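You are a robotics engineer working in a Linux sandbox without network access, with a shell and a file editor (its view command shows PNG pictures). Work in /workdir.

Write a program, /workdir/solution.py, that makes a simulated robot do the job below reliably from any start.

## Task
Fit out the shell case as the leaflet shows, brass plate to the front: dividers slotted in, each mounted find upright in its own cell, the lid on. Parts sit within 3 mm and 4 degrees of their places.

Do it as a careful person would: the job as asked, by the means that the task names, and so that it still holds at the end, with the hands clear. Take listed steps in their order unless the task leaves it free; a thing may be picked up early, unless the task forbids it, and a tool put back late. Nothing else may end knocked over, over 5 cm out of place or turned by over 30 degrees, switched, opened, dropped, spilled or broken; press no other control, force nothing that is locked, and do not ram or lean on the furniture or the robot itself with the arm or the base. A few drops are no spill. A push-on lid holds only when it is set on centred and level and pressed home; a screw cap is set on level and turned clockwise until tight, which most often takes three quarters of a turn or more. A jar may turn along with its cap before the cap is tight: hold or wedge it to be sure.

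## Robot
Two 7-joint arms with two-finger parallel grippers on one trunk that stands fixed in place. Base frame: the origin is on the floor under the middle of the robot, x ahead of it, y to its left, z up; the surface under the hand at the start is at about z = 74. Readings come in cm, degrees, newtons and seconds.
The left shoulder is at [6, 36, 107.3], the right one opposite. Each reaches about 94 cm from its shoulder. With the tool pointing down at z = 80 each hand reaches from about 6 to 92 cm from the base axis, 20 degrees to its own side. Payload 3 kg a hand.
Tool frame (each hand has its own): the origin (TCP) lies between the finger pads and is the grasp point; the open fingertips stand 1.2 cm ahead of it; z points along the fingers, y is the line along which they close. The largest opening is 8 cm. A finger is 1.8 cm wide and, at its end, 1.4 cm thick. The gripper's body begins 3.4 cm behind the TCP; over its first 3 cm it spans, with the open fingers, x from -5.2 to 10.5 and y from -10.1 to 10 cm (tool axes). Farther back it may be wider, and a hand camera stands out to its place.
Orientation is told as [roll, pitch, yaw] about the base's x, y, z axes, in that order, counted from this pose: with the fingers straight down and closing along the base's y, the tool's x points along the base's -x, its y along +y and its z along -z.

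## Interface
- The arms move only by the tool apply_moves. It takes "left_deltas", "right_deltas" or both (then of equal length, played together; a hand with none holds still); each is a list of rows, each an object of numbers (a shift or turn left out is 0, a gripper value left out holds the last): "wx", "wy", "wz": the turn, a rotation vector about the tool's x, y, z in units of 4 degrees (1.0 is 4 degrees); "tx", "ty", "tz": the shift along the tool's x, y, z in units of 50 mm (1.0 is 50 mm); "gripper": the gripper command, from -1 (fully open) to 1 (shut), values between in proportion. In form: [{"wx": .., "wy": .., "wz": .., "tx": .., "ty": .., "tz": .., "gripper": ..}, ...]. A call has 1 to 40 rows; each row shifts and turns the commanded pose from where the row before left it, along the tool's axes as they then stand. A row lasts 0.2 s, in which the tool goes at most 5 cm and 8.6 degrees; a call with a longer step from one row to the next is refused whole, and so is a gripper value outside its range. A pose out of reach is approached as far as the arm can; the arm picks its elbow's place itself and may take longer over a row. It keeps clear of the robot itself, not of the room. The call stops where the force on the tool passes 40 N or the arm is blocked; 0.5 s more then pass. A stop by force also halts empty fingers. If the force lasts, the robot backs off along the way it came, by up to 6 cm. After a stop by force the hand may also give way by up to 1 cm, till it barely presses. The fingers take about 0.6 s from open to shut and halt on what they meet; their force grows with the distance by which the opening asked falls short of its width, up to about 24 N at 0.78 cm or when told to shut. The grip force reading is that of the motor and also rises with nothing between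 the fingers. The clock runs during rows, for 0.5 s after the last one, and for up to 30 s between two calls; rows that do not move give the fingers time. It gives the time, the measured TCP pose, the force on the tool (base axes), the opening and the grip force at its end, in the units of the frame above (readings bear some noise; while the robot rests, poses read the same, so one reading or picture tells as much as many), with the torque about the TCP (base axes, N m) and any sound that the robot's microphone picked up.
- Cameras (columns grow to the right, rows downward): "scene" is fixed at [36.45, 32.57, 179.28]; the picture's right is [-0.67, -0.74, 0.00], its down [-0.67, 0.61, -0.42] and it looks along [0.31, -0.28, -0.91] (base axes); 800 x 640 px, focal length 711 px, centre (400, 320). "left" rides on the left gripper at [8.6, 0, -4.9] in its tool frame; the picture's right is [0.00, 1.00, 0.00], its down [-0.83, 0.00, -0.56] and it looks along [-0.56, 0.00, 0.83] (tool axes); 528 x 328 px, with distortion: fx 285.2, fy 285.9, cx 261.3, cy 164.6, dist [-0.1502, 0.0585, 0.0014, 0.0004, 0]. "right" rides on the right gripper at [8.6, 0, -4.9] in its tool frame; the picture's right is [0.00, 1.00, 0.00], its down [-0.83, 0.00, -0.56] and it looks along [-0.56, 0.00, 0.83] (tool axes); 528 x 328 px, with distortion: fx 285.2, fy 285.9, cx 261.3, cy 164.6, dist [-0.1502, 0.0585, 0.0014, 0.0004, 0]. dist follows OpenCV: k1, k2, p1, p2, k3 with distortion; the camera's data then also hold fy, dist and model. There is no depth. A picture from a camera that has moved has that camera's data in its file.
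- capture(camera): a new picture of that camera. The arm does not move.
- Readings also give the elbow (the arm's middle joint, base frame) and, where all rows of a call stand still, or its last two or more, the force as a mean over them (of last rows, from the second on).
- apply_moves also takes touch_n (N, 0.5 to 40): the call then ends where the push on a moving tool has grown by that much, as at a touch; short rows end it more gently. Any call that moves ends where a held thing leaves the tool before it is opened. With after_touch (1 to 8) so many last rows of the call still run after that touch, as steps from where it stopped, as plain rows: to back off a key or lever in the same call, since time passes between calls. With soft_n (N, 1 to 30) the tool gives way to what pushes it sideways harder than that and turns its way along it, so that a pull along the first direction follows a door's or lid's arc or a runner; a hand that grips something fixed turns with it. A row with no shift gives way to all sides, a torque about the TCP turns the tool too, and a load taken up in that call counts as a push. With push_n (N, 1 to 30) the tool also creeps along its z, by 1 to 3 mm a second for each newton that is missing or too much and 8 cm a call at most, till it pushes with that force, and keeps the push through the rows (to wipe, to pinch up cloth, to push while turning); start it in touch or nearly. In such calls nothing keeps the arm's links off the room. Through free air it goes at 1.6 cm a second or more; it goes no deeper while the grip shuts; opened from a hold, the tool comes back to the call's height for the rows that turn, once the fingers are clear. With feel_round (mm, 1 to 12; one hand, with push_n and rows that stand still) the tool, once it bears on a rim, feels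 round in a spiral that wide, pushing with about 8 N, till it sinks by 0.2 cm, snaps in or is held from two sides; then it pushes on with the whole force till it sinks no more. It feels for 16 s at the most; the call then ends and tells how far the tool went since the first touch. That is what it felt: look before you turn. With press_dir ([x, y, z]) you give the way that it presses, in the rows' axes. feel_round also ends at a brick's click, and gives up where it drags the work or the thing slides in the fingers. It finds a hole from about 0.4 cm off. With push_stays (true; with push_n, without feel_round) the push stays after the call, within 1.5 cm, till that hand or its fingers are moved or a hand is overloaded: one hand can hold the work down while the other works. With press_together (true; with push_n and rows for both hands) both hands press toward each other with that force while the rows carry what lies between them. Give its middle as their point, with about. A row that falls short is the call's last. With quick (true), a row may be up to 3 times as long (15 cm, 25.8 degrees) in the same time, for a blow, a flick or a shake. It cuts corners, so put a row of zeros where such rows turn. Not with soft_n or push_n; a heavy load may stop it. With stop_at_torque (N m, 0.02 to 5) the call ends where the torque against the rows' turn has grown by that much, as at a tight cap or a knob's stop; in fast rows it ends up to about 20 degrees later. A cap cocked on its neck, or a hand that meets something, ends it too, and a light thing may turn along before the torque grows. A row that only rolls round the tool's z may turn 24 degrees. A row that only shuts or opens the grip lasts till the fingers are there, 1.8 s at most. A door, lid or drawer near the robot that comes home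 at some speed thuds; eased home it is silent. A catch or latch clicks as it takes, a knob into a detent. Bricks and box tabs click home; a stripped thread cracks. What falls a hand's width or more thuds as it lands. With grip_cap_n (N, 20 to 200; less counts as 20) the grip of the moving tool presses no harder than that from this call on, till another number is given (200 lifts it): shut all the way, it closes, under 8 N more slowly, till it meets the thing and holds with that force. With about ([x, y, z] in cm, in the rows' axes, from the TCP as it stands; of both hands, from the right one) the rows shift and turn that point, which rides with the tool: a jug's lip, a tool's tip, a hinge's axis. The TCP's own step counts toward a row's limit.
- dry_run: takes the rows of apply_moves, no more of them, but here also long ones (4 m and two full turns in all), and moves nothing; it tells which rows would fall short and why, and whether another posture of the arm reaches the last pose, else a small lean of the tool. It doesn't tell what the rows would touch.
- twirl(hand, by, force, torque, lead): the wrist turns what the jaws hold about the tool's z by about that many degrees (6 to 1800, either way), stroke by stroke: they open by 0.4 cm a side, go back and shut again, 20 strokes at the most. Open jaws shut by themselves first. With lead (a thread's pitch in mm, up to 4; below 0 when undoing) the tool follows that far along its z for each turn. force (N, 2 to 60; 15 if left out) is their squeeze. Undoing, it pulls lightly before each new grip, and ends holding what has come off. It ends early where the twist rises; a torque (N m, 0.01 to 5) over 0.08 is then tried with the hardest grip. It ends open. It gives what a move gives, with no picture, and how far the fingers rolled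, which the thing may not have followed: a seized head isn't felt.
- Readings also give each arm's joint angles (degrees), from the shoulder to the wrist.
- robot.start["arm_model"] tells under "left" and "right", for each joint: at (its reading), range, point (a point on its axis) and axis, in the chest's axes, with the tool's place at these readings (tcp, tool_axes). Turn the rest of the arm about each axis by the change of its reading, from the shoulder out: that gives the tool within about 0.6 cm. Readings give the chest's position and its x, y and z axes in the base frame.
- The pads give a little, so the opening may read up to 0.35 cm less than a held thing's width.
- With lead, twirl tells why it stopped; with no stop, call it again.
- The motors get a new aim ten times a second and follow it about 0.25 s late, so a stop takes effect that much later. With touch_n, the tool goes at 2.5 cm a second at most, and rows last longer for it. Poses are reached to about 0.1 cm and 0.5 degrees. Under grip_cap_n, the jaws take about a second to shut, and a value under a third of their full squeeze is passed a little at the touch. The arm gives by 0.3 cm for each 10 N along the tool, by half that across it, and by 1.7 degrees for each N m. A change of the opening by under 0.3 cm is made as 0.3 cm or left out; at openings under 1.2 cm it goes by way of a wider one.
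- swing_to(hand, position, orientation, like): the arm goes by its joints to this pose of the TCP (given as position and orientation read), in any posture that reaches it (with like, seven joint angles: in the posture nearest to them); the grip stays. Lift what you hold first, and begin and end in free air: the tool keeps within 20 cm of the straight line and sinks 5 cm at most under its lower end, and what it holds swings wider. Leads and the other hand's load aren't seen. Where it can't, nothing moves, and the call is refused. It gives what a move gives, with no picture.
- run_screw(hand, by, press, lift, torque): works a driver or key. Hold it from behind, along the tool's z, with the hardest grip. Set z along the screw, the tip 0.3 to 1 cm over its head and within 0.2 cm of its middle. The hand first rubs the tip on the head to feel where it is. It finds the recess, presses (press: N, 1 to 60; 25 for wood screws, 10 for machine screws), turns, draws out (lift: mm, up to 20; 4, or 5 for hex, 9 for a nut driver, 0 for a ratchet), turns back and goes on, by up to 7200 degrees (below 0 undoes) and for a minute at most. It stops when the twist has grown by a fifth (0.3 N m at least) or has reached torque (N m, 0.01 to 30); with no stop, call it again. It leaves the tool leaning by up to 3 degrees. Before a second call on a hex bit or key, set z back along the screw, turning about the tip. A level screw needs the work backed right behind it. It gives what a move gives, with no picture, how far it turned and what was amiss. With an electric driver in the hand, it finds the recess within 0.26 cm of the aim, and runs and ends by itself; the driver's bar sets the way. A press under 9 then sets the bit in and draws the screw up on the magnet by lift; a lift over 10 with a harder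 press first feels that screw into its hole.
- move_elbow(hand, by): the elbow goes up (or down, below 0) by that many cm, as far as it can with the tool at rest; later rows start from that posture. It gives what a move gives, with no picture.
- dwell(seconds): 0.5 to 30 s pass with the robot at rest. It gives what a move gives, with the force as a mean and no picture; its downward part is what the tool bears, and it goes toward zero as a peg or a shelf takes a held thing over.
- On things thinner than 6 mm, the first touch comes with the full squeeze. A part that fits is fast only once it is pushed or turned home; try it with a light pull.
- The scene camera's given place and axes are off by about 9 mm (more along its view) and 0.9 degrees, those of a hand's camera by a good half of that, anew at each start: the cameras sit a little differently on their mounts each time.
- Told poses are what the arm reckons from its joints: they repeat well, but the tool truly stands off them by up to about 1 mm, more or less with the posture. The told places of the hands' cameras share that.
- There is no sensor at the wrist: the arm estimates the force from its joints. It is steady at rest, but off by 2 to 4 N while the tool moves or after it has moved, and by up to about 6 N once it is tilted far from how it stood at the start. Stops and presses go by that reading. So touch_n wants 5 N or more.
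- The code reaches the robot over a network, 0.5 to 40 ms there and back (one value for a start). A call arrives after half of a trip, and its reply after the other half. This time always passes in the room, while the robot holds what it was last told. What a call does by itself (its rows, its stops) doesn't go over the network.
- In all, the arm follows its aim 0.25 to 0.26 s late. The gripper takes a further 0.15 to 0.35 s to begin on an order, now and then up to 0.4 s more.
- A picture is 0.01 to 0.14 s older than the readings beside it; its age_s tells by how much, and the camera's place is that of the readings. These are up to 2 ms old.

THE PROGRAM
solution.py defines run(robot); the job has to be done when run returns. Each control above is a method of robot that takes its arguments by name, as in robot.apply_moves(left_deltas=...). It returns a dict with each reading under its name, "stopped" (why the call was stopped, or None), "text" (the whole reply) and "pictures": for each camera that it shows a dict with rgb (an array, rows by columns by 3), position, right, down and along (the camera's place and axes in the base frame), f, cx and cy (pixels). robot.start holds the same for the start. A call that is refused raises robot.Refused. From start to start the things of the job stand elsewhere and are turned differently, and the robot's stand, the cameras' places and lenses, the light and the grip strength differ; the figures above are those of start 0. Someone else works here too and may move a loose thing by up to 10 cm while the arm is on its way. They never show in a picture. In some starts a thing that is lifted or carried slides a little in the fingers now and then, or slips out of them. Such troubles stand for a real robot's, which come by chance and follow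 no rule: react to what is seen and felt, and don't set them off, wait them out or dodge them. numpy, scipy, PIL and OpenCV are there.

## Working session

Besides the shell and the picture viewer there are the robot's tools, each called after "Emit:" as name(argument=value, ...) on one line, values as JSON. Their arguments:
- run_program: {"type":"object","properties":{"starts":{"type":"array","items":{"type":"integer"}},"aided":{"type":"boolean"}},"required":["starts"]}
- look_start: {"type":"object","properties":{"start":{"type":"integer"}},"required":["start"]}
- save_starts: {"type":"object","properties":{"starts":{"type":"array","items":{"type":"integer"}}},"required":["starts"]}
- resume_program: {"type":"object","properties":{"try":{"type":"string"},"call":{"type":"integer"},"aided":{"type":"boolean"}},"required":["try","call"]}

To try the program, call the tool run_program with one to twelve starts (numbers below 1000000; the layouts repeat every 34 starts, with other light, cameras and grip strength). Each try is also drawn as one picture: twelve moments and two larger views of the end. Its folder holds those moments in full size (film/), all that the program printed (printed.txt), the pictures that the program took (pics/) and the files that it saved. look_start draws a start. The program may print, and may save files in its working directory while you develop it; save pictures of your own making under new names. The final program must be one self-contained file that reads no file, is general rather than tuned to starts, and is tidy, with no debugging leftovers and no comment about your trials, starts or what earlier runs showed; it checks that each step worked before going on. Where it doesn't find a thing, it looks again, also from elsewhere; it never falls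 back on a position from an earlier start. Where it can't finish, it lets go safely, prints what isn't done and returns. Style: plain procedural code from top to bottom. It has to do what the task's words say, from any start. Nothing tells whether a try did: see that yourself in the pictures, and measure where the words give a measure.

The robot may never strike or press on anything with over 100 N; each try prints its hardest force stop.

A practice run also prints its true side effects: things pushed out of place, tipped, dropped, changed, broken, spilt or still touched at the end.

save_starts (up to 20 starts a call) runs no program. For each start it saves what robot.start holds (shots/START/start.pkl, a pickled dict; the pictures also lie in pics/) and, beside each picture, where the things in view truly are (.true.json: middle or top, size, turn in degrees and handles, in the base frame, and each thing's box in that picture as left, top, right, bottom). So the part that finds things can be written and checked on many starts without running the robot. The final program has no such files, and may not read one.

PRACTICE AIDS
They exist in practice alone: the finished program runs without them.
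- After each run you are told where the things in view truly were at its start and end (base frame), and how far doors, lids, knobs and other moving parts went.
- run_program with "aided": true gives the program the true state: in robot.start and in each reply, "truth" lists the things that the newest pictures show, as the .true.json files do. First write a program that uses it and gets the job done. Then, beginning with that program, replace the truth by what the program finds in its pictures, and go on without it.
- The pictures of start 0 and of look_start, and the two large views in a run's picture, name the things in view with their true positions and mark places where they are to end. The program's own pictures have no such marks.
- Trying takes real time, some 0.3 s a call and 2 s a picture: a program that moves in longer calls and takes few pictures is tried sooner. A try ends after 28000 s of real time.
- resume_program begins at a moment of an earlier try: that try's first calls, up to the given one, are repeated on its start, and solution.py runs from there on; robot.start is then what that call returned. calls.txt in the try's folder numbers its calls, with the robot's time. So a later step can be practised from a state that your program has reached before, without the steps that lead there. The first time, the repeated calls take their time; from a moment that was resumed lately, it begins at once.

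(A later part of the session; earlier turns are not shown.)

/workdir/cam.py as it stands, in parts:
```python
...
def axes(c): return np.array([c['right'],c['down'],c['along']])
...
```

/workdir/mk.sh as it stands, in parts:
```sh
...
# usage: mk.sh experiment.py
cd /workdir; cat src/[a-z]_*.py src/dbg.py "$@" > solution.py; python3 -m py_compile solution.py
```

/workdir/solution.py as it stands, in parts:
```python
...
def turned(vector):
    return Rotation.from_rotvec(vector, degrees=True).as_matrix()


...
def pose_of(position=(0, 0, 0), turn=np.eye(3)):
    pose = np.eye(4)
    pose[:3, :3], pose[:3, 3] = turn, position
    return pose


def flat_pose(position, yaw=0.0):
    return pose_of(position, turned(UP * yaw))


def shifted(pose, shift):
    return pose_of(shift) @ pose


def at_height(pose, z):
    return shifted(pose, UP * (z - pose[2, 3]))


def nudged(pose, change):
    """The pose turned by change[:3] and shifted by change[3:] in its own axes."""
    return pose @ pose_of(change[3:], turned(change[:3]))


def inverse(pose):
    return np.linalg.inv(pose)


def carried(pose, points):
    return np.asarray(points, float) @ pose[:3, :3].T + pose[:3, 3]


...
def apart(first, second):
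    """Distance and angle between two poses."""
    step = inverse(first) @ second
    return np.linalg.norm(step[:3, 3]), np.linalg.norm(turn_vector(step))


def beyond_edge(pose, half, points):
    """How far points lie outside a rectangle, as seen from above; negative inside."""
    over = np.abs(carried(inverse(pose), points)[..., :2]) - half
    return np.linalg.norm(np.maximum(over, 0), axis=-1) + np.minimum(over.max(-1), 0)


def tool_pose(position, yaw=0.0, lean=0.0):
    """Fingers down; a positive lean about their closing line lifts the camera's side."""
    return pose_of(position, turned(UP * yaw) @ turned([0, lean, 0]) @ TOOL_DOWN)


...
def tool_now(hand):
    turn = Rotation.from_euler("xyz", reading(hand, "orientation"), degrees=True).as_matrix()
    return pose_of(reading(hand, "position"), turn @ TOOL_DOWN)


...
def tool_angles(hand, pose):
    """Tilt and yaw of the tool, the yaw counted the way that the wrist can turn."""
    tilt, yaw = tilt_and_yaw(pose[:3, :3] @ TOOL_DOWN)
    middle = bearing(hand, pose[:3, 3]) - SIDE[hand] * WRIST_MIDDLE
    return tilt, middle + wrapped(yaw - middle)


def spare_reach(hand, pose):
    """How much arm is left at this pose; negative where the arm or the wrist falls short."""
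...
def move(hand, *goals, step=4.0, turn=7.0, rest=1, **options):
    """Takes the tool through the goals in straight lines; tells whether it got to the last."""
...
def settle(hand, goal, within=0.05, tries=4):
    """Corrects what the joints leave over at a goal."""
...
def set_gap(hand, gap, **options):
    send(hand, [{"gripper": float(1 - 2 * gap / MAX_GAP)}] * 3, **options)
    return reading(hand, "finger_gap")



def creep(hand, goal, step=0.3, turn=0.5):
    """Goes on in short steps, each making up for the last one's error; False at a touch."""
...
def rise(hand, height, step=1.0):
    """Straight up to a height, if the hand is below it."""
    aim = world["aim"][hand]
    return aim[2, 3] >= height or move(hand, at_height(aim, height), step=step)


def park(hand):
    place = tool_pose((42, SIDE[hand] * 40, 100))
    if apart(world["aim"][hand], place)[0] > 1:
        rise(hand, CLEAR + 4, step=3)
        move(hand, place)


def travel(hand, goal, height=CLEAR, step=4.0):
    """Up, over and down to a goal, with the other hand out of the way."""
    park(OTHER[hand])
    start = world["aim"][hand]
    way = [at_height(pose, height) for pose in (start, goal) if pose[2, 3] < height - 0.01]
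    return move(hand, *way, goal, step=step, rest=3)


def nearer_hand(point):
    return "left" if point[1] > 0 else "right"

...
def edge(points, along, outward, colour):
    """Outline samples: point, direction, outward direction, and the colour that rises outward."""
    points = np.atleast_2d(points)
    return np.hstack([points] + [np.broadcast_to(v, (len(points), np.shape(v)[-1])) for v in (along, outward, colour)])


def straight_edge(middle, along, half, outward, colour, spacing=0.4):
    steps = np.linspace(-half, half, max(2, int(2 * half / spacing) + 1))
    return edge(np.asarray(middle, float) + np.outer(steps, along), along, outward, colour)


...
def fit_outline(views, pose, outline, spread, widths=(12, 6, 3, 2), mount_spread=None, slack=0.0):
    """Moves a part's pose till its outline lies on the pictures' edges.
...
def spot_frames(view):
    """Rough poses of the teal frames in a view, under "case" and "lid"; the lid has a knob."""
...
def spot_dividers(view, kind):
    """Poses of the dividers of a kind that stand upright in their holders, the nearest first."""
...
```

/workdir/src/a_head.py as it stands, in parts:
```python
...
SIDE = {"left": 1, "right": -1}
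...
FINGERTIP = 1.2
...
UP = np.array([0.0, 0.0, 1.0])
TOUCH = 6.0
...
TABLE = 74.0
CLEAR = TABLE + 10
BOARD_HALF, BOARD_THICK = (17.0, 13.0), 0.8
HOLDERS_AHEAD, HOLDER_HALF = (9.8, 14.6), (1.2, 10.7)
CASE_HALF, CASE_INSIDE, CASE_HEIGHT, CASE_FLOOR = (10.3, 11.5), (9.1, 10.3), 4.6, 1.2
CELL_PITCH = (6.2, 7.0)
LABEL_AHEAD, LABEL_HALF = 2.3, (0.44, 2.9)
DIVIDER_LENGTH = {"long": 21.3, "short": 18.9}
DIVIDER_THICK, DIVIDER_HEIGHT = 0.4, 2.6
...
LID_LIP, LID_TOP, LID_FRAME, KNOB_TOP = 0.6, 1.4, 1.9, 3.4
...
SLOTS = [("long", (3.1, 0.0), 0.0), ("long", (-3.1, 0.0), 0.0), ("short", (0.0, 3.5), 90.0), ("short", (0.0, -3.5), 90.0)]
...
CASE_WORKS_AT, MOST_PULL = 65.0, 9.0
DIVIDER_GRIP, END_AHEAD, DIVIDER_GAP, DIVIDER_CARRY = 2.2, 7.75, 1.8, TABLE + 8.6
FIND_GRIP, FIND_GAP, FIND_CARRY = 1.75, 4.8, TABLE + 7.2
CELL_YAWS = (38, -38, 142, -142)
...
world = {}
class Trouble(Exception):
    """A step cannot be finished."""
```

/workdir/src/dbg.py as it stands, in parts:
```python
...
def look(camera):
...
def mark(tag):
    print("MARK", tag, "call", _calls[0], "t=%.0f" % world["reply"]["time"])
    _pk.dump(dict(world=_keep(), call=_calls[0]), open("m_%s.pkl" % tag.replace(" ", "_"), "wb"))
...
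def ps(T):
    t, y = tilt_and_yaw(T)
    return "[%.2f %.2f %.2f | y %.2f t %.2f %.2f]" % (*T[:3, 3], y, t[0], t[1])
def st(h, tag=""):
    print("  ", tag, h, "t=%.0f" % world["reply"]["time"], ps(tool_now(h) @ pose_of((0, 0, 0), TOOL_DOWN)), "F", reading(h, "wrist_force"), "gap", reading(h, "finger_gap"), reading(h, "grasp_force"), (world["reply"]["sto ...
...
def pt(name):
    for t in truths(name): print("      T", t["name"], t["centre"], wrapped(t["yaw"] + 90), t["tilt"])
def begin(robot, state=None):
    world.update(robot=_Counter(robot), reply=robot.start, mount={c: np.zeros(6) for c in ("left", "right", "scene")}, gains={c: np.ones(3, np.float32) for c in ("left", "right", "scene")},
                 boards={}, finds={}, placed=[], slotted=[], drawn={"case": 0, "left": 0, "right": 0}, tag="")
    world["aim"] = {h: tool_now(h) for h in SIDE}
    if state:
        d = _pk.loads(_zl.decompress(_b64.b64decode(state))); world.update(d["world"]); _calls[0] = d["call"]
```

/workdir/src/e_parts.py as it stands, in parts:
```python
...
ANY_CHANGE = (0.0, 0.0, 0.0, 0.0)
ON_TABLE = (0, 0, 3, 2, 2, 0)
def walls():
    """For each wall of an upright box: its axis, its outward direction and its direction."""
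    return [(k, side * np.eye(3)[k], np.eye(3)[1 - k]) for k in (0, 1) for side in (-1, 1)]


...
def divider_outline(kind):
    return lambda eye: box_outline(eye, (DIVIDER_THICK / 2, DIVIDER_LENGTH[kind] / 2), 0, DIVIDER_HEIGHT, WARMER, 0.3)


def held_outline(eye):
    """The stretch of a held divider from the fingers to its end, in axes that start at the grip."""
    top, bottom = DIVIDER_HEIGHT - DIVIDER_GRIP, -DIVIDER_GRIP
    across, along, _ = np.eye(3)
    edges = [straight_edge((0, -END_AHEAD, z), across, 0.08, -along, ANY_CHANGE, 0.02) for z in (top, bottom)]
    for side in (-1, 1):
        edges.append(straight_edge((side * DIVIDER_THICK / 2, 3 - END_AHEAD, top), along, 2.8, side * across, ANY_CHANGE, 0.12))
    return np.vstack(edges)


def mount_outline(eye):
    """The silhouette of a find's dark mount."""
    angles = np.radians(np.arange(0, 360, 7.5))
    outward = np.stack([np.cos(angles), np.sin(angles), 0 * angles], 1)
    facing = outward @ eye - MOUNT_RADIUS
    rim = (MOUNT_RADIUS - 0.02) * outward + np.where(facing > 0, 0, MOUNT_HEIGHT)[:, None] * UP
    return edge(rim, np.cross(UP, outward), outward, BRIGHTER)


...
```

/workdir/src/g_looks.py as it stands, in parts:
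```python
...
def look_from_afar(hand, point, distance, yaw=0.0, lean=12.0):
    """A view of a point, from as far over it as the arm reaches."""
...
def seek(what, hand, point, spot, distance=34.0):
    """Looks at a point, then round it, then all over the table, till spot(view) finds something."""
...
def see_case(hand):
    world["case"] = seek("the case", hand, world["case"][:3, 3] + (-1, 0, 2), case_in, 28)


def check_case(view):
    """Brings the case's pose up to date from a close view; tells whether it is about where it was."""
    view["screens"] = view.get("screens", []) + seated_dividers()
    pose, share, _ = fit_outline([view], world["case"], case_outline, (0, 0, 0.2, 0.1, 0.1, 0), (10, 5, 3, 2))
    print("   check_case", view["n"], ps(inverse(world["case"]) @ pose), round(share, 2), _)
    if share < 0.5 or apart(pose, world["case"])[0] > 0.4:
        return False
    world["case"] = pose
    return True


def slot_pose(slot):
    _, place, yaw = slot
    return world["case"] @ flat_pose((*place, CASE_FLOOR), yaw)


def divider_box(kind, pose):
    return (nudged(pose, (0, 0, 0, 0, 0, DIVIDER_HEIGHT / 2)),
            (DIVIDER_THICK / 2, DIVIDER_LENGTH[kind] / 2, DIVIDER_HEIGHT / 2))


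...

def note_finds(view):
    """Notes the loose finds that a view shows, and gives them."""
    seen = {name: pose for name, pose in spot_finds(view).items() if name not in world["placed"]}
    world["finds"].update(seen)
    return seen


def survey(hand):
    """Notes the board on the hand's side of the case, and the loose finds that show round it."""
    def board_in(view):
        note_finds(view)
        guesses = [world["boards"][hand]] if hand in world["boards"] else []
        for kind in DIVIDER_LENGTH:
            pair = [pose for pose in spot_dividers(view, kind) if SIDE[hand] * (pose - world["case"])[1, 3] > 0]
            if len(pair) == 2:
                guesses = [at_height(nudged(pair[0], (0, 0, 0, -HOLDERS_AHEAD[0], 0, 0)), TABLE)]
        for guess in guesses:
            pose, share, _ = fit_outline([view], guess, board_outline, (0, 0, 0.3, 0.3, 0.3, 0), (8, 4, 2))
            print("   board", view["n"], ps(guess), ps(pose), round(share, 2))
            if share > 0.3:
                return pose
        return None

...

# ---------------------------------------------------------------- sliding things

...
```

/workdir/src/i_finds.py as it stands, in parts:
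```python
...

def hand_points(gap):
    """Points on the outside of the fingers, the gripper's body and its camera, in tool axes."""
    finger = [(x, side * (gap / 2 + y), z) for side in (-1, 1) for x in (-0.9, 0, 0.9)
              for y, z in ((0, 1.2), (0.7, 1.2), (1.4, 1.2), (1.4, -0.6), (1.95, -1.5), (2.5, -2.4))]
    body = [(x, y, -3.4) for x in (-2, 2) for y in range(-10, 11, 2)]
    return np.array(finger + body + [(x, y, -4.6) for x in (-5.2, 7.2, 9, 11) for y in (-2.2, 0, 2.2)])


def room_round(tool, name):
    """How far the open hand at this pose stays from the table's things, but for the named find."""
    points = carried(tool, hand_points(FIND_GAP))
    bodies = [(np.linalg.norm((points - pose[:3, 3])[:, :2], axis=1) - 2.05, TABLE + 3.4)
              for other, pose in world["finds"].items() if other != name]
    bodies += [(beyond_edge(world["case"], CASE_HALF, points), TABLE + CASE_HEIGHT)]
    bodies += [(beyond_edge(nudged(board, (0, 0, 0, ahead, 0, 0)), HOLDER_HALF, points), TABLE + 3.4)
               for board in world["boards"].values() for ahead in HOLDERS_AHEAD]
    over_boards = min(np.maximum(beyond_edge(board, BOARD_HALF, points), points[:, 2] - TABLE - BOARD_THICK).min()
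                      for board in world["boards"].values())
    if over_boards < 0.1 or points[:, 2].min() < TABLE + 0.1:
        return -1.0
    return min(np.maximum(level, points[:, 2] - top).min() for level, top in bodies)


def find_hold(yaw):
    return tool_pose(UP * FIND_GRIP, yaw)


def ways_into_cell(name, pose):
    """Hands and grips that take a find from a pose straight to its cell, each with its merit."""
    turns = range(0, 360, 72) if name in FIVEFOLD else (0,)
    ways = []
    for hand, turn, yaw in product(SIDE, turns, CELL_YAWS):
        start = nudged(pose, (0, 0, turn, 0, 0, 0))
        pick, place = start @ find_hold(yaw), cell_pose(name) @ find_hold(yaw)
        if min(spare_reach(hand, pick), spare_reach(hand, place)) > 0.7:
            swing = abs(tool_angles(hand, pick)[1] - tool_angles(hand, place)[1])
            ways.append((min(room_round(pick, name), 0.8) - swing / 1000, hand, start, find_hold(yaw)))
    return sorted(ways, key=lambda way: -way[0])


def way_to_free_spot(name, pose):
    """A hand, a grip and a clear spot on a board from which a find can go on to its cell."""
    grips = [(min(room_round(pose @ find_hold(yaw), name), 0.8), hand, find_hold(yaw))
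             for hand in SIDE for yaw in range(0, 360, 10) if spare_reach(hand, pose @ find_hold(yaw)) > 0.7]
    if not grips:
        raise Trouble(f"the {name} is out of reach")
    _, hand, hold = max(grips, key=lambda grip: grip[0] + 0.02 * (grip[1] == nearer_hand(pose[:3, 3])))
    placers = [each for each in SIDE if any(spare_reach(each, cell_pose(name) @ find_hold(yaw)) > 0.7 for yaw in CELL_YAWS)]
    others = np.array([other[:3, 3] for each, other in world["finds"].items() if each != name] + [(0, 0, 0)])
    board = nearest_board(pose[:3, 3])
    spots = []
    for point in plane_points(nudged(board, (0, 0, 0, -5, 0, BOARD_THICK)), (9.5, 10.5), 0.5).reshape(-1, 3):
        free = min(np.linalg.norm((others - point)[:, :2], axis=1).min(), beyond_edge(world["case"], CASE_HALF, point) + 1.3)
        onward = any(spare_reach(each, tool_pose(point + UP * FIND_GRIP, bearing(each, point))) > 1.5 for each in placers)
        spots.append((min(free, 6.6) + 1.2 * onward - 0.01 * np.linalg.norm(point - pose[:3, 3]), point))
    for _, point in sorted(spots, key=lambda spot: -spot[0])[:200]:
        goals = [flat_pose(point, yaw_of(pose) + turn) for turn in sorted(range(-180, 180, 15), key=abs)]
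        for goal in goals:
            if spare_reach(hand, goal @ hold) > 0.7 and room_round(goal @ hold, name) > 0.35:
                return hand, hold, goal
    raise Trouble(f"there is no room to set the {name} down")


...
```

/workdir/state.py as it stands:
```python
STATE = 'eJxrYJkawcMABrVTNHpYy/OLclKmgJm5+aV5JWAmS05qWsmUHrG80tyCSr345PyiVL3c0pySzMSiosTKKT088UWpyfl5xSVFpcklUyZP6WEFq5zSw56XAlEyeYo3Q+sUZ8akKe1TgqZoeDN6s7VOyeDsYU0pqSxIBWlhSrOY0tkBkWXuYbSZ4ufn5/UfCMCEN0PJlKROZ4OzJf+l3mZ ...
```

View /workdir/v/a.png

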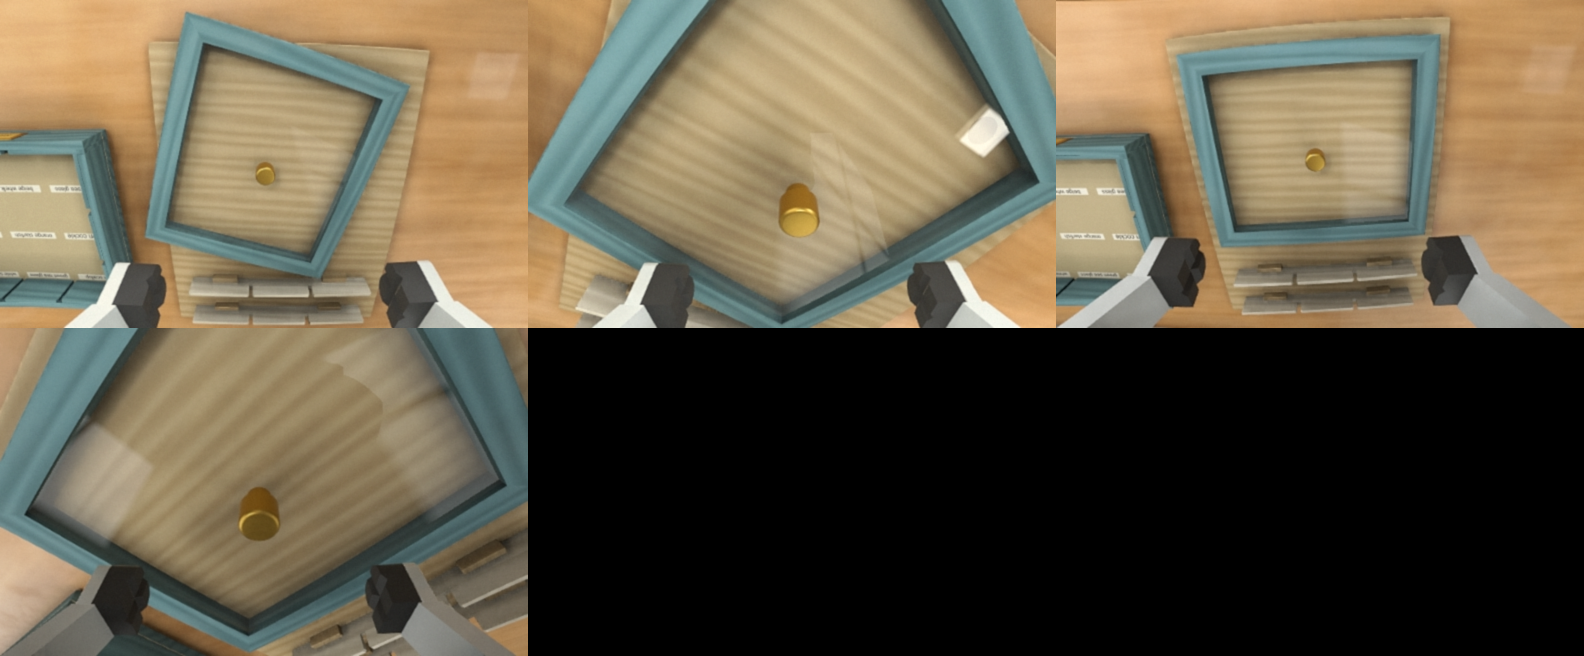

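```bash
cd /workdir; python3 - <<'E'
p='src/e_parts.py'; s=open(p).read()
a=s.index("def held_outline(eye):"); b=s.index("def mount_outline(eye):")
s=s[:a]+'''def held_outline(kind):
    """The stretch of a held divider from the fingers to its -y end."""
    across, along, _ = np.eye(3)
    end = -DIVIDER_LENGTH[kind] / 2
    edges = [straight_edge((0, end, z), across, 0.08, -along, ANY_CHANGE, 0.02) for z in (0, DIVIDER_HEIGHT)]
    edges += [straight_edge((side * DIVIDER_THICK / 2, end + 3, DIVIDER_HEIGHT), along, 2.8, side * across, ANY_CHANGE, 0.12)
              for side in (-1, 1)]
    return lambda eye: np.vstack(edges)


'''+s[b:]
open(p,'w').write(s)
p='src/a_head.py'; s=open(p).read()
s=s.replace("DIVIDER_GRIP, END_AHEAD, DIVIDER_GAP, DIVIDER_CARRY = 2.2, 7.75, 1.8, TABLE + 8.6\n","DIVIDER_GRIPS, END_AHEAD, DIVIDER_GAP, DIVIDER_CARRY = (2.2, 2.8), 7.75, 1.8, TABLE + 8.8\nKNOB_GRIP, LID_CARRY = 2.8, TABLE + 8.8\n")
s=s.replace("CELL_PITCH = (6.2, 7.0)","CASE_DEPTH = CASE_HEIGHT - CASE_FLOOR\nCELL_PITCH = (6.2, 7.0)")
open(p,'w').write(s)

p='src/i_finds.py'; s=open(p).read()
a=s.index("def hand_points(gap):"); b=s.index("def find_hold(yaw):")
s=s[:a]+s[b:]
s=s.replace("room_round(pick, name)","room_round(pick, FIND_GAP, name)").replace("room_round(pose @ find_hold(yaw), name)","room_round(pose @ find_hold(yaw), FIND_GAP, name)").replace("room_round(goal @ hold, name)","room_round(goal @ hold, FIND_GAP, name)")
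open(p,'w').write(s)

p='src/g_looks.py'; s=open(p).read()
a=s.index("# ---------------------------------------------------------------- sliding things")
s=s[:a]+'''def hand_points(gap):
    """Points on the outside of the fingers, the gripper's body and its camera, in tool axes."""
    finger = [(x, side * (gap / 2 + y), z) for side in (-1, 1) for x in (-0.9, 0, 0.9)
              for y, z in ((0, 1.2), (0.7, 1.2), (1.4, 1.2), (1.4, -0.6), (1.95, -1.5), (2.5, -2.4))]
    body = [(x, y, -3.4) for x in (-2, 2) for y in range(-10, 11, 2)]
    return np.array(finger + body + [(x, y, -4.6) for x in (-5.2, 7.2, 9, 11) for y in (-2.2, 0, 2.2)])


def room_round(tool, gap, but):
    """How far the open hand at this pose stays from the table's things, but for the one it takes."""
    points = carried(tool, hand_points(gap))
    bodies = [(np.linalg.norm((points - pose[:3, 3])[:, :2], axis=1) - 2.05, TABLE + 3.4)
              for name, pose in world["finds"].items() if name != but]
    bodies += [(beyond_edge(world["case"], CASE_HALF, points), TABLE + CASE_HEIGHT),
               (beyond_edge(world["lid"], CASE_HALF, points), world["lid"][2, 3] + LID_TOP)]
    bodies += [(beyond_edge(nudged(board, (0, 0, 0, ahead, 0, 0)), HOLDER_HALF, points), TABLE + 3.4)
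               for board in world["boards"].values() for ahead in HOLDERS_AHEAD if but not in DIVIDER_LENGTH]
    over_boards = min(np.maximum(beyond_edge(board, BOARD_HALF, points), points[:, 2] - TABLE - BOARD_THICK).min()
                      for board in world["boards"].values())
    if over_boards < 0.1 or points[:, 2].min() < TABLE + 0.1:
        return -1.0
    return min(np.maximum(level, points[:, 2] - top).min() for level, top in bodies)


# ---------------------------------------------------------------- sliding things

def shove(hand, face, distance, gap=7.0):
    """Slides a thing along the face's x axis with open fingers, their tips at the face's middle."""
    way = np.sign(distance)
    for lean in np.arange(0, -17, -1.0):
        start = face @ tool_pose((-1.7 * way, 0, 0), 0, lean) @ pose_of((0, 0, -FINGERTIP))
        end = shifted(start, (distance + 0.8 * way) * face[:3, 0])
        if min(spare_reach(hand, pose) for pose in (start, end)) > 0.7:
            break
    set_gap(hand, gap)
    if travel(hand, at_height(start, CLEAR - 2)) and move(hand, start, step=0.5, touch_n=TOUCH):
        move(hand, end, step=0.4, touch_n=25)
        st(hand, "shoved")
        move(hand, shifted(world["aim"][hand], -0.8 * way * face[:3, 0]), step=0.4)
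    rise(hand, CLEAR)


def slide_case(distance):
    """Slides the case by its front wall: away from the robot, or toward it below 0."""
    hand = nearer_hand(world["case"][:3, 3])
    wall = CASE_HALF[0] if distance > 0 else CASE_INSIDE[0]
    for _ in range(3):
        see_case(hand)
        before = world["case"][0, 3]
        shove(hand, nudged(world["case"], (0, 0, 0, -wall, 0, CASE_HEIGHT - 1.5 - (distance > 0))), distance)
        see_case(hand)
        gone = world["case"][0, 3] - before
        world["drawn"]["case"] -= gone
        print("case slid", ps(world["case"]), world["drawn"])
        if abs(distance) - abs(gone) < 1:
            return
        distance -= gone


def slide_board(hand, distance):
    """Pulls a board nearer by its front divider, or pushes it back by its front edge."""
    survey(hand)
    before = world["boards"][hand]
    if distance < 0:
        shove(hand, nudged(before, (0, 0, 0, HOLDERS_AHEAD[0] + DIVIDER_THICK / 2, 0, BOARD_THICK + 1.3)), distance, 5.0)
    else:
        shove(hand, nudged(before, (0, 0, 0, -BOARD_HALF[0], 0, 0.25)), distance)
    world["boards"][hand] = nudged(before, (0, 0, 0, distance, 0, 0))
    survey(hand)
    world["drawn"][hand] += before[0, 3] - world["boards"][hand][0, 3]
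    print("board slid", hand, ps(before), ps(world["boards"][hand]), world["drawn"])
'''
s=s.replace('''            if len(pair) == 2:
''','''            if len(pair) == 2:
                world["stock"][kind] = hand
''')
s=s.replace('''        note_finds(view)
        guesses''','''        note_finds(view)
        world["lid"] = lid_in(view, world["lid"])
        guesses''')
s=s.replace('''def check_case(view):''','''def lid_in(view, otherwise=None):
    """The lid's pose, if the view shows it well."""
    rough = spot_frames(view).get("lid")
    if rough is None:
        return otherwise
    pose = fit_outline([view], shifted(rough, UP * BOARD_THICK), lid_outline, ON_TABLE, (20, 12, 6))[0]
    pose, share, doubt = fit_outline([view], pose, lid_outline, (0.5, 0.5, 1, 1, 1, 0.3), (6, 3, 2))
    print("   lid_in", view["n"], ps(pose), round(share, 2), doubt)
    return pose if share > 0.6 and doubt[3:].max() < 0.15 else otherwise


def check_case(view):''')
open(p,'w').write(s)
p='src/dbg.py'; s=open(p).read()
s=s.replace('boards={}, finds={},','boards={}, finds={}, stock={"long":"left","short":"right"}, lid=flat_pose((0,0,0)),')
open(p,'w').write(s)
E
cat > src/h_dividers.py <<'E'


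# ---------------------------------------------------------------- the dividers

def half_turned(pose, turn):
    return pose @ flat_pose((0, 0, 0), turn)


def ways_into_slot(slot, pose):
    """Hands, grips and turns that take a divider from a pose to a slot, the best first."""
    kind = slot[0]
    ways = []
    for hand, flip, height, turn in product(SIDE, (0, 180), DIVIDER_GRIPS, (0, 180)):
        hold = tool_pose((0, END_AHEAD - DIVIDER_LENGTH[kind] / 2, height), 90)
        pick, place = half_turned(pose, flip) @ hold, half_turned(slot_pose(slot), turn) @ hold
        spare = min(spare_reach(hand, pick), spare_reach(hand, place))
        if spare > 0.6:
            swing = abs(tool_angles(hand, pick)[1] - tool_angles(hand, place)[1])
            merit = min(room_round(pick, DIVIDER_GAP, kind), 0.3) - height / 10 - swing / 5000 + min(spare, 2) / 50
            ways.append((merit, hand, half_turned(pose, flip), hold, turn))
    return sorted(ways, key=lambda way: -way[0])


def draw_board_near(kind):
    """Pulls a board nearer till a hand reaches its far divider from straight above."""
    hand = world["stock"][kind]
    slot = next(slot for slot in reversed(SLOTS) if slot[0] == kind)
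    for _ in range(3):
        for distance in np.arange(0, MOST_PULL, 0.5):
            if ways_into_slot(slot, nudged(world["boards"][hand], (0, 0, 0, HOLDERS_AHEAD[1] + 0.2 - distance, 0, BOARD_THICK))):
                break
        if distance == 0:
            return
        slide_board(hand, -distance - 0.6)


def locate_divider(kind):
    hand = world["stock"][kind]
    holders = carried(world["boards"][hand], (HOLDERS_AHEAD[0], 0, 2))

    def nearest(view):
        note_finds(view)
        world["lid"] = lid_in(view, world["lid"])
        return next(iter(spot_dividers(view, kind)), None)

    return seek(f"a {kind} divider", hand, holders + (-6, 0, 0), nearest, 30)


def take_divider(hand, kind, pose, hold):
    """Grips a divider and lifts it from its holders; tells whether it is in the hand."""
    set_gap(hand, DIVIDER_GAP)
    travel(hand, pose @ pose_of((0, -2, 4.5)) @ hold)
    view = look(hand)
    seen, share, _ = fit_outline([view], pose, divider_outline(kind), (0, 0, 0.5, 0.3, 0.3, 0), (12, 6, 3, 2))
    print("   hover", view["n"], ps(inverse(pose) @ seen), round(share, 2), _)
    if share < 0.5 or apart(seen, pose)[0] > 0.7:
        return False
    if move(hand, seen @ pose_of(UP * 2.5) @ hold, seen @ hold, step=0.5, touch_n=TOUCH):
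        settle(hand, seen @ hold)
        gap = set_gap(hand, 0); st(hand, "gripped")
        if 0.2 < gap < 0.6:
            return rise(hand, seen[2, 3] + hold[2, 3] + 1.5, step=0.3) and rise(hand, DIVIDER_CARRY)
        set_gap(hand, DIVIDER_GAP)
    rise(hand, CLEAR)
    return False


def over_seat(seat, kind, height, back, slant):
    """A divider's pose over its seat: raised, drawn back from the -y wall, and its other end lifted."""
    end = pose_of((0, -DIVIDER_LENGTH[kind] / 2, 0))
    return seat @ end @ pose_of((0, back, height), turned((slant, 0, 0))) @ inverse(end)


def line_up_divider(hand, slot, turn, hold):
    """Holds a divider just over its slots, by the camera; gives its seat and the tool's pose on it."""
    kind = slot[0]
    for _ in range(6):
        seat = half_turned(slot_pose(slot), turn)
        goal = over_seat(seat, kind, CASE_DEPTH + 0.35, 0.15, 3) @ hold
        if apart(goal, tool_now(hand))[0] > 1:
            travel(hand, at_height(goal, DIVIDER_CARRY), DIVIDER_CARRY, step=3)
        move(hand, goal, step=0.4, touch_n=TOUCH)
        settle(hand, goal, 0.03)
        view = look(hand)
        held, share, _ = fit_outline([view], view["tool"] @ inverse(hold), held_outline(kind),
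                                     (1, 0, 0.5, 0.15, 0.4, 0.05), (16, 8, 3, 2))
        print("   held", view["n"], ps(hold @ inverse(view["tool"]) @ held), round(share, 2))
        hold = inverse(held) @ view["tool"]
        view["screens"] = [divider_box(kind, held)]
        if not check_case(view):
            see_case(hand)
            continue
        seat = half_turned(slot_pose(slot), turn)
        distance, angle = apart(over_seat(seat, kind, CASE_DEPTH + 0.35, 0.15, 3), held)
        print("   off", ps(inverse(over_seat(seat, kind, CASE_DEPTH + 0.35, 0.15, 3)) @ held))
        if distance < 0.1 and angle < 0.5:
            break
    return seat, hold


def lower_divider(hand, kind, seat, hold):
    """Lets one end into its slot, then the other, and slides the divider down; tells whether it is home."""
    inside = CASE_DEPTH - 0.55
    for height, back, slant in ((CASE_DEPTH + 0.3, 0.15, 3), (inside, 0.15, 3), (inside, -0.05, 3), (inside, -0.05, 0),
                                (inside - 0.3, -0.02, 0), (-0.15, 0, 0)):
        goal = over_seat(seat, kind, height, back, slant) @ hold
        ok = creep(hand, goal)
        if ok and height > 0:
            settle(hand, goal, 0.025, 2)
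        st(hand, "step %s" % ps(inverse(seat) @ tool_now(hand) @ inverse(hold)))
        if not ok:
            break
    return (tool_now(hand) - seat @ hold)[2, 3] < 0.25


def slot_divider(slot):
    kind = slot[0]
    for _ in range(4):
        ways = ways_into_slot(slot, locate_divider(kind))
        if not ways:
            raise Trouble(f"a {kind} divider is out of reach")
        merit, hand, pose, hold, turn = ways[0]
        print("divider", slot, hand, "merit %.2f" % merit, ps(pose), hold[2, 3], turn)
        if not take_divider(hand, kind, pose, hold):
            continue
        for _ in range(4):
            seat, hold = line_up_divider(hand, slot, turn, hold)
            if lower_divider(hand, kind, seat, hold):
                set_gap(hand, DIVIDER_GAP)
                rise(hand, CLEAR, step=0.5)
                world["slotted"].append(slot)
                see_case(hand); print("RESULT divider", ps(world["case"])); pt(kind)
                return
            look(hand); pt(kind)
            rise(hand, DIVIDER_CARRY, step=0.3)
        break
    raise Trouble(f"a {kind} divider does not go into its slots")
E
cat > src/j_lid.py <<'E'


# ---------------------------------------------------------------- the lid

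def lid_seat(turn=0):
    return world["case"] @ flat_pose((0, 0, CASE_HEIGHT - LID_LIP), turn)


def lid_frame(pose):
    """The four bars of the lid's frame, as boxes."""
    return [(pose @ pose_of(outward * (CASE_HALF[k] - LID_FRAME / 2) + UP * LID_TOP / 2),
             np.abs(outward) * LID_FRAME / 2 + along * CASE_HALF[1 - k] + UP * LID_TOP / 2) for k, outward, along in walls()]


def ways_onto_case(pose):
    """Hands, grips and turns that take the lid to the case, the best first; the camera looks from a corner."""
    ways = []
    for hand, yaw, turn in product(SIDE, (48, -48, 132, -132), (0, 180)):
        hold = tool_pose(UP * KNOB_GRIP, yaw)
        pick, place = pose @ hold, lid_seat(turn) @ hold
        if min(spare_reach(hand, pick), spare_reach(hand, place)) > 0.7:
            yaws = [tool_angles(hand, each)[1] for each in (pick, place)]
            ways.append((abs(yaws[0] - yaws[1]) + abs(yaws[1]) / 5, hand, hold, turn))
    return sorted(ways, key=lambda way: way[0])


def take_lid(hand, pose, hold):
    """Grips the lid's knob and lifts it; tells whether it is in the hand."""
    set_gap(hand, 4)
    travel(hand, pose @ pose_of(UP * 4.5) @ hold)
    view = look(hand)
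    seen, share, _ = fit_outline([view], pose, lid_outline, (0.1, 0.1, 0.5, 0.3, 0.3, 0.05), (12, 6, 3, 2))
    print("   hover", view["n"], ps(inverse(pose) @ seen), round(share, 2), _); pt("glazed")
    if share < 0.5 or apart(seen, pose)[0] > 0.7:
        return False
    if move(hand, seen @ pose_of(UP * 2.5) @ hold, seen @ hold, step=0.5, touch_n=TOUCH):
        settle(hand, seen @ hold)
        gap = set_gap(hand, 0); st(hand, "gripped"); look(hand)
        if 1.4 < gap < 2.1:
            return rise(hand, LID_CARRY, step=0.5)
        set_gap(hand, 4)
    rise(hand, CLEAR)
    return False


def line_up_lid(hand, turn, hold):
    """Holds the lid just over the case, by the camera; gives the tool's pose on it."""
    for _ in range(6):
        goal = shifted(lid_seat(turn), UP * (LID_LIP + 0.5)) @ hold
        if apart(goal, tool_now(hand))[0] > 1:
            travel(hand, at_height(goal, LID_CARRY), LID_CARRY, step=2)
        move(hand, goal, step=0.4, touch_n=TOUCH)
        settle(hand, goal, 0.03)
        view = look(hand)
        held, share, _ = fit_outline([view], view["tool"] @ inverse(hold), lid_outline,
                                     (0.5, 0.5, 1, 0.2, 0.2, 0.05), (16, 8, 3, 2))
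        print("   held", view["n"], ps(hold @ inverse(view["tool"]) @ held), round(share, 2), _); pt("glazed")
        hold = inverse(held) @ view["tool"]
        view["screens"] = lid_frame(held)
        if not check_case(view):
            break
        distance, angle = apart(shifted(lid_seat(turn), UP * (LID_LIP + 0.5)), held)
        if distance < 0.1 and angle < 0.5:
            break
    return hold


def put_lid_on():
    for _ in range(4):
        side = nearer_hand(world["lid"][:3, 3])
        see_case(side)
        world["lid"] = seek("the lid", side, world["lid"][:3, 3], lid_in, 28)
        ways = ways_onto_case(world["lid"])
        if not ways:
            raise Trouble("the lid is out of reach")
        _, hand, hold, turn = ways[0]
        if not take_lid(hand, world["lid"], hold):
            continue
        for _ in range(3):
            hold = line_up_lid(hand, turn, hold)
            goal = shifted(lid_seat(turn), UP * (LID_LIP + 0.3)) @ hold
            move(hand, goal, step=0.3); settle(hand, goal, 0.025)
            ok = creep(hand, shifted(lid_seat(turn), -0.2 * UP) @ hold, 0.2)
            st(hand, "lid down %s %s" % (ok, ps(inverse(lid_seat(turn)) @ tool_now(hand) @ inverse(hold)))); look(hand); pt("glazed")
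            if (tool_now(hand) - lid_seat(turn) @ hold)[2, 3] < 0.15:
                break
            rise(hand, LID_CARRY, step=0.3)
        set_gap(hand, 4)
        rise(hand, CLEAR)
        view = look_from_afar(hand, lid_seat()[:3, 3], 28)
        pose, share, doubt = fit_outline([view], lid_seat(), lid_outline, (1, 1, 1, 0.5, 0.5, 0.3), (8, 4, 2))
        print("RESULT lid", view["n"], ps(inverse(lid_seat()) @ pose), round(share, 2), doubt); pt("glazed"); pt("shell case")
        return
E
cat > e9.py <<'E'
def run(robot):
    begin(robot, STATE)
    for h in SIDE: survey(h)
    for kind in DIVIDER_LENGTH: draw_board_near(kind)
    mark("boards")
    for slot in SLOTS:
        slot_divider(slot)
    mark("slotted")
    put_lid_on()
    mark("lid")
    slide_case(world["drawn"]["case"])
    for h in SIDE:
        if world["drawn"][h] > 1: slide_board(h, world["drawn"][h])
    for h in SIDE: park(h)
E
python3 mkstate.py 016 drawn; ./mk.sh state.py e9.py; python3 -m pyflakes solution.py 2>/dev/null | head
```

```text
016_start0 call 70
```

Emit:
resume_program(try="016_start0", call=70, aided=true)

```text
start 0: the program crashed; ended at 482 s after 223 calls; force stops 0; side effects: none; picture: runs/023_start0/film.png
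truly, at the start (base frame, cm): long divider middle [81.1, 39.0, 76.1], turned -84.0 degrees; short divider middle [82.6, -18.5, 76.1], turned -90.0 degrees; long divider middle [85.9, 39.5, 76.1], turned -84.0 degrees; short divider middle [87.4, -18.5, 76.1], turned -90.0 degrees; mounted pink scallop middle [68.3, -26.3, 75.8], turned -90.0 degrees; mounted green sea glass middle [55.1, -14.5, 75.4], turned -27.0 degrees; mounted white sand dollar middle [77.3, -16.6, 75.7], turned 2.0 degrees; mounted brown cockle middle [56.9, -30.8, 75.9], turned 47.0 degrees; mounted orange starfish middle [76.7, -10.0, 75.8], turned -107.0 degrees; mounted purple scallop middle [60.4, -21.1, 75.8], turned -44.0 degrees; mounted blue sea glass middle [75.2, -24.9, 75.6], turned -112.0 degrees; mounted beige whelk middle [68.3, -10.7, 76.1], turned -44.0 degrees; mounted yellow cockle middle [68.3, -18.5, 75.9], turned -113.0 degrees; glazed case lid middle [66.2, 37.4, 76.5], turned -84.0 degrees; mounted shell board middle [72.8, -18.5, 74.8], turned -90.0 degrees; shell case middle [73.8, 9.5, 76.3], turned -90.0 degrees
truly, at the end (base frame, cm): long divider middle [68.3, 9.6, 76.5], turned -90.0 degrees; short divider middle [65.1, 13.1, 76.5], turned -180.0 degrees; long divider middle [62.1, 9.5, 76.5], turned -90.0 degrees; short divider middle [87.4, -18.5, 76.1], turned -90.0 degrees; mounted pink scallop middle [68.3, -26.3, 75.8], turned -90.0 degrees; mounted green sea glass middle [58.2, -14.6, 75.6], turned -25.0 degrees; mounted white sand dollar middle [77.3, -16.6, 75.7], turned 2.0 degrees; mounted brown cockle middle [56.9, -30.8, 75.9], turned 47.0 degrees; mounted orange starfish middle [76.7, -10.0, 75.8], turned -107.0 degrees; mounted purple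 scallop middle [60.4, -21.1, 75.8], turned -44.0 degrees; mounted blue sea glass middle [75.2, -24.9, 75.6], turned -112.0 degrees; mounted beige whelk middle [68.3, -10.7, 76.1], turned -44.0 degrees; mounted yellow cockle middle [68.3, -18.5, 75.9], turned -113.0 degrees; glazed case lid middle [65.4, 37.3, 76.5], turned -84.0 degrees; shell case middle [65.2, 9.5, 76.3], turned -90.0 degrees; mounted shell board middle [72.8, -18.5, 74.8], turned -90.0 degrees
22 [65.22 37.25 74.83 | y 6.49 t -0.02 0.24] 0.85 [0.23 0.13 0.1  0.02 0.02 0.05]
divider ('short', (0.0, 3.5), 90.0) right merit 0.10 [82.65 -18.66 74.80 | y 0.05 t 0.00 0.00] 2.2 180
   hover 24 [-0.05 0.09 0.00 | y 0.07 t 0.00 0.00] 0.97 [0.   0.   0.09 0.01 0.03 0.  ]
   gripped right t=385 [82.59 -20.25 76.97 | y 90.00 t 0.00 0.20] F [0.6, -1.4, 0.7] gap 0.35 24.0  
   held 25 [0.03 -0.09 0.04 | y 0.22 t 0.17 0.00] 1.0
   check_case 25 [-0.00 0.00 0.00 | y 0.08 t 0.00 0.00] 0.99 [0.   0.   0.06 0.01 0.01 0.  ]
   off [0.05 -0.02 0.00 | y 0.09 t 0.17 -0.01]
   step [-0.04 0.18 4.23 | y 0.09 t 3.27 -0.01] right t=401 [63.56 13.06 81.50 | y 0.30 t 0.02 -3.10] F [0.4, -0.6, 1.9] gap 0.35 24.0  
   step [0.04 0.13 3.32 | y 0.09 t 2.87 -0.01] right t=405 [63.53 12.98 80.60 | y 0.30 t 0.01 -2.70] F [1.5, -1.2, 1.4] gap 0.35 23.7  
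   step [-0.01 -0.06 3.31 | y -0.31 t 3.07 -0.03] right t=408 [63.33 13.04 80.59 | y -0.10 t -0.01 -2.90] F [2.1, -0.7, 2.3] gap 0.35 24.2  
   step [-0.00 -0.06 2.86 | y 0.19 t -0.13 0.20] right t=416 [63.45 13.01 80.23 | y 0.40 t 0.20 0.30] F [0.6, -2.1, 2.0] gap 0.35 23.6  
   step [-0.02 -0.10 2.46 | y -0.01 t -0.33 0.00] right t=420 [63.41 13.04 79.83 | y 0.20 t -0.00 0.50] F [2.3, -1.1, 0.4] gap 0.35 24.2  
   step [-0.00 -0.06 0.04 | y -0.01 t 0.17 -0.00] right t=429 [63.44 13.02 77.40 | y 0.20 t 0.00 0.00] F [2.0, -0.1, 2.9] gap 0.35 24.3  
RESULT divider [65.14 9.50 74.00 | y 0.41 t 0.00 0.00]
      T short divider [65.1, 13.1, 76.5] -90.0 0
      T short divider [87.4, -18.5, 76.1] 0.0 0
   lid_in 27 [65.24 37.21 74.79 | y 6.39 t -0.03 0.06] 0.98 [0.34 0.28 0.12 0.03 0.02 0.03]
   lid_in 28 [65.31 37.24 74.78 | y 6.45 t -0.05 0.13] 1.0 [0.19 0.19 0.07 0.01 0.01 0.03]
   lid_in 29 [65.21 37.21 74.87 | y 6.39 t -0.14 0.07] 0.99 [0.41 0.36 0.14 0.02 0.02 0.06]
   lid_in 32 [65.35 37.25 74.78 | y 6.42 t -0.01 0.20] 0.86 [0.18 0.14 0.09 0.02 0.02 0.04]
   lid_in 33 [65.22 37.28 74.82 | y 6.49 t 0.03 0.23] 0.86 [0.22 0.13 0.1  0.02 0.02 0.05]
Traceback (most recent call last):
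  File "solution.py", line 1479, in run
    slot_divider(slot)
    ~~~~~~~~~~~~^^^^^^
  File "solution.py", line 1123, in slot_divider
    raise Trouble(f"a {kind} divider is out of reach")
<run_path>.Trouble: a short divider is out of reach
```

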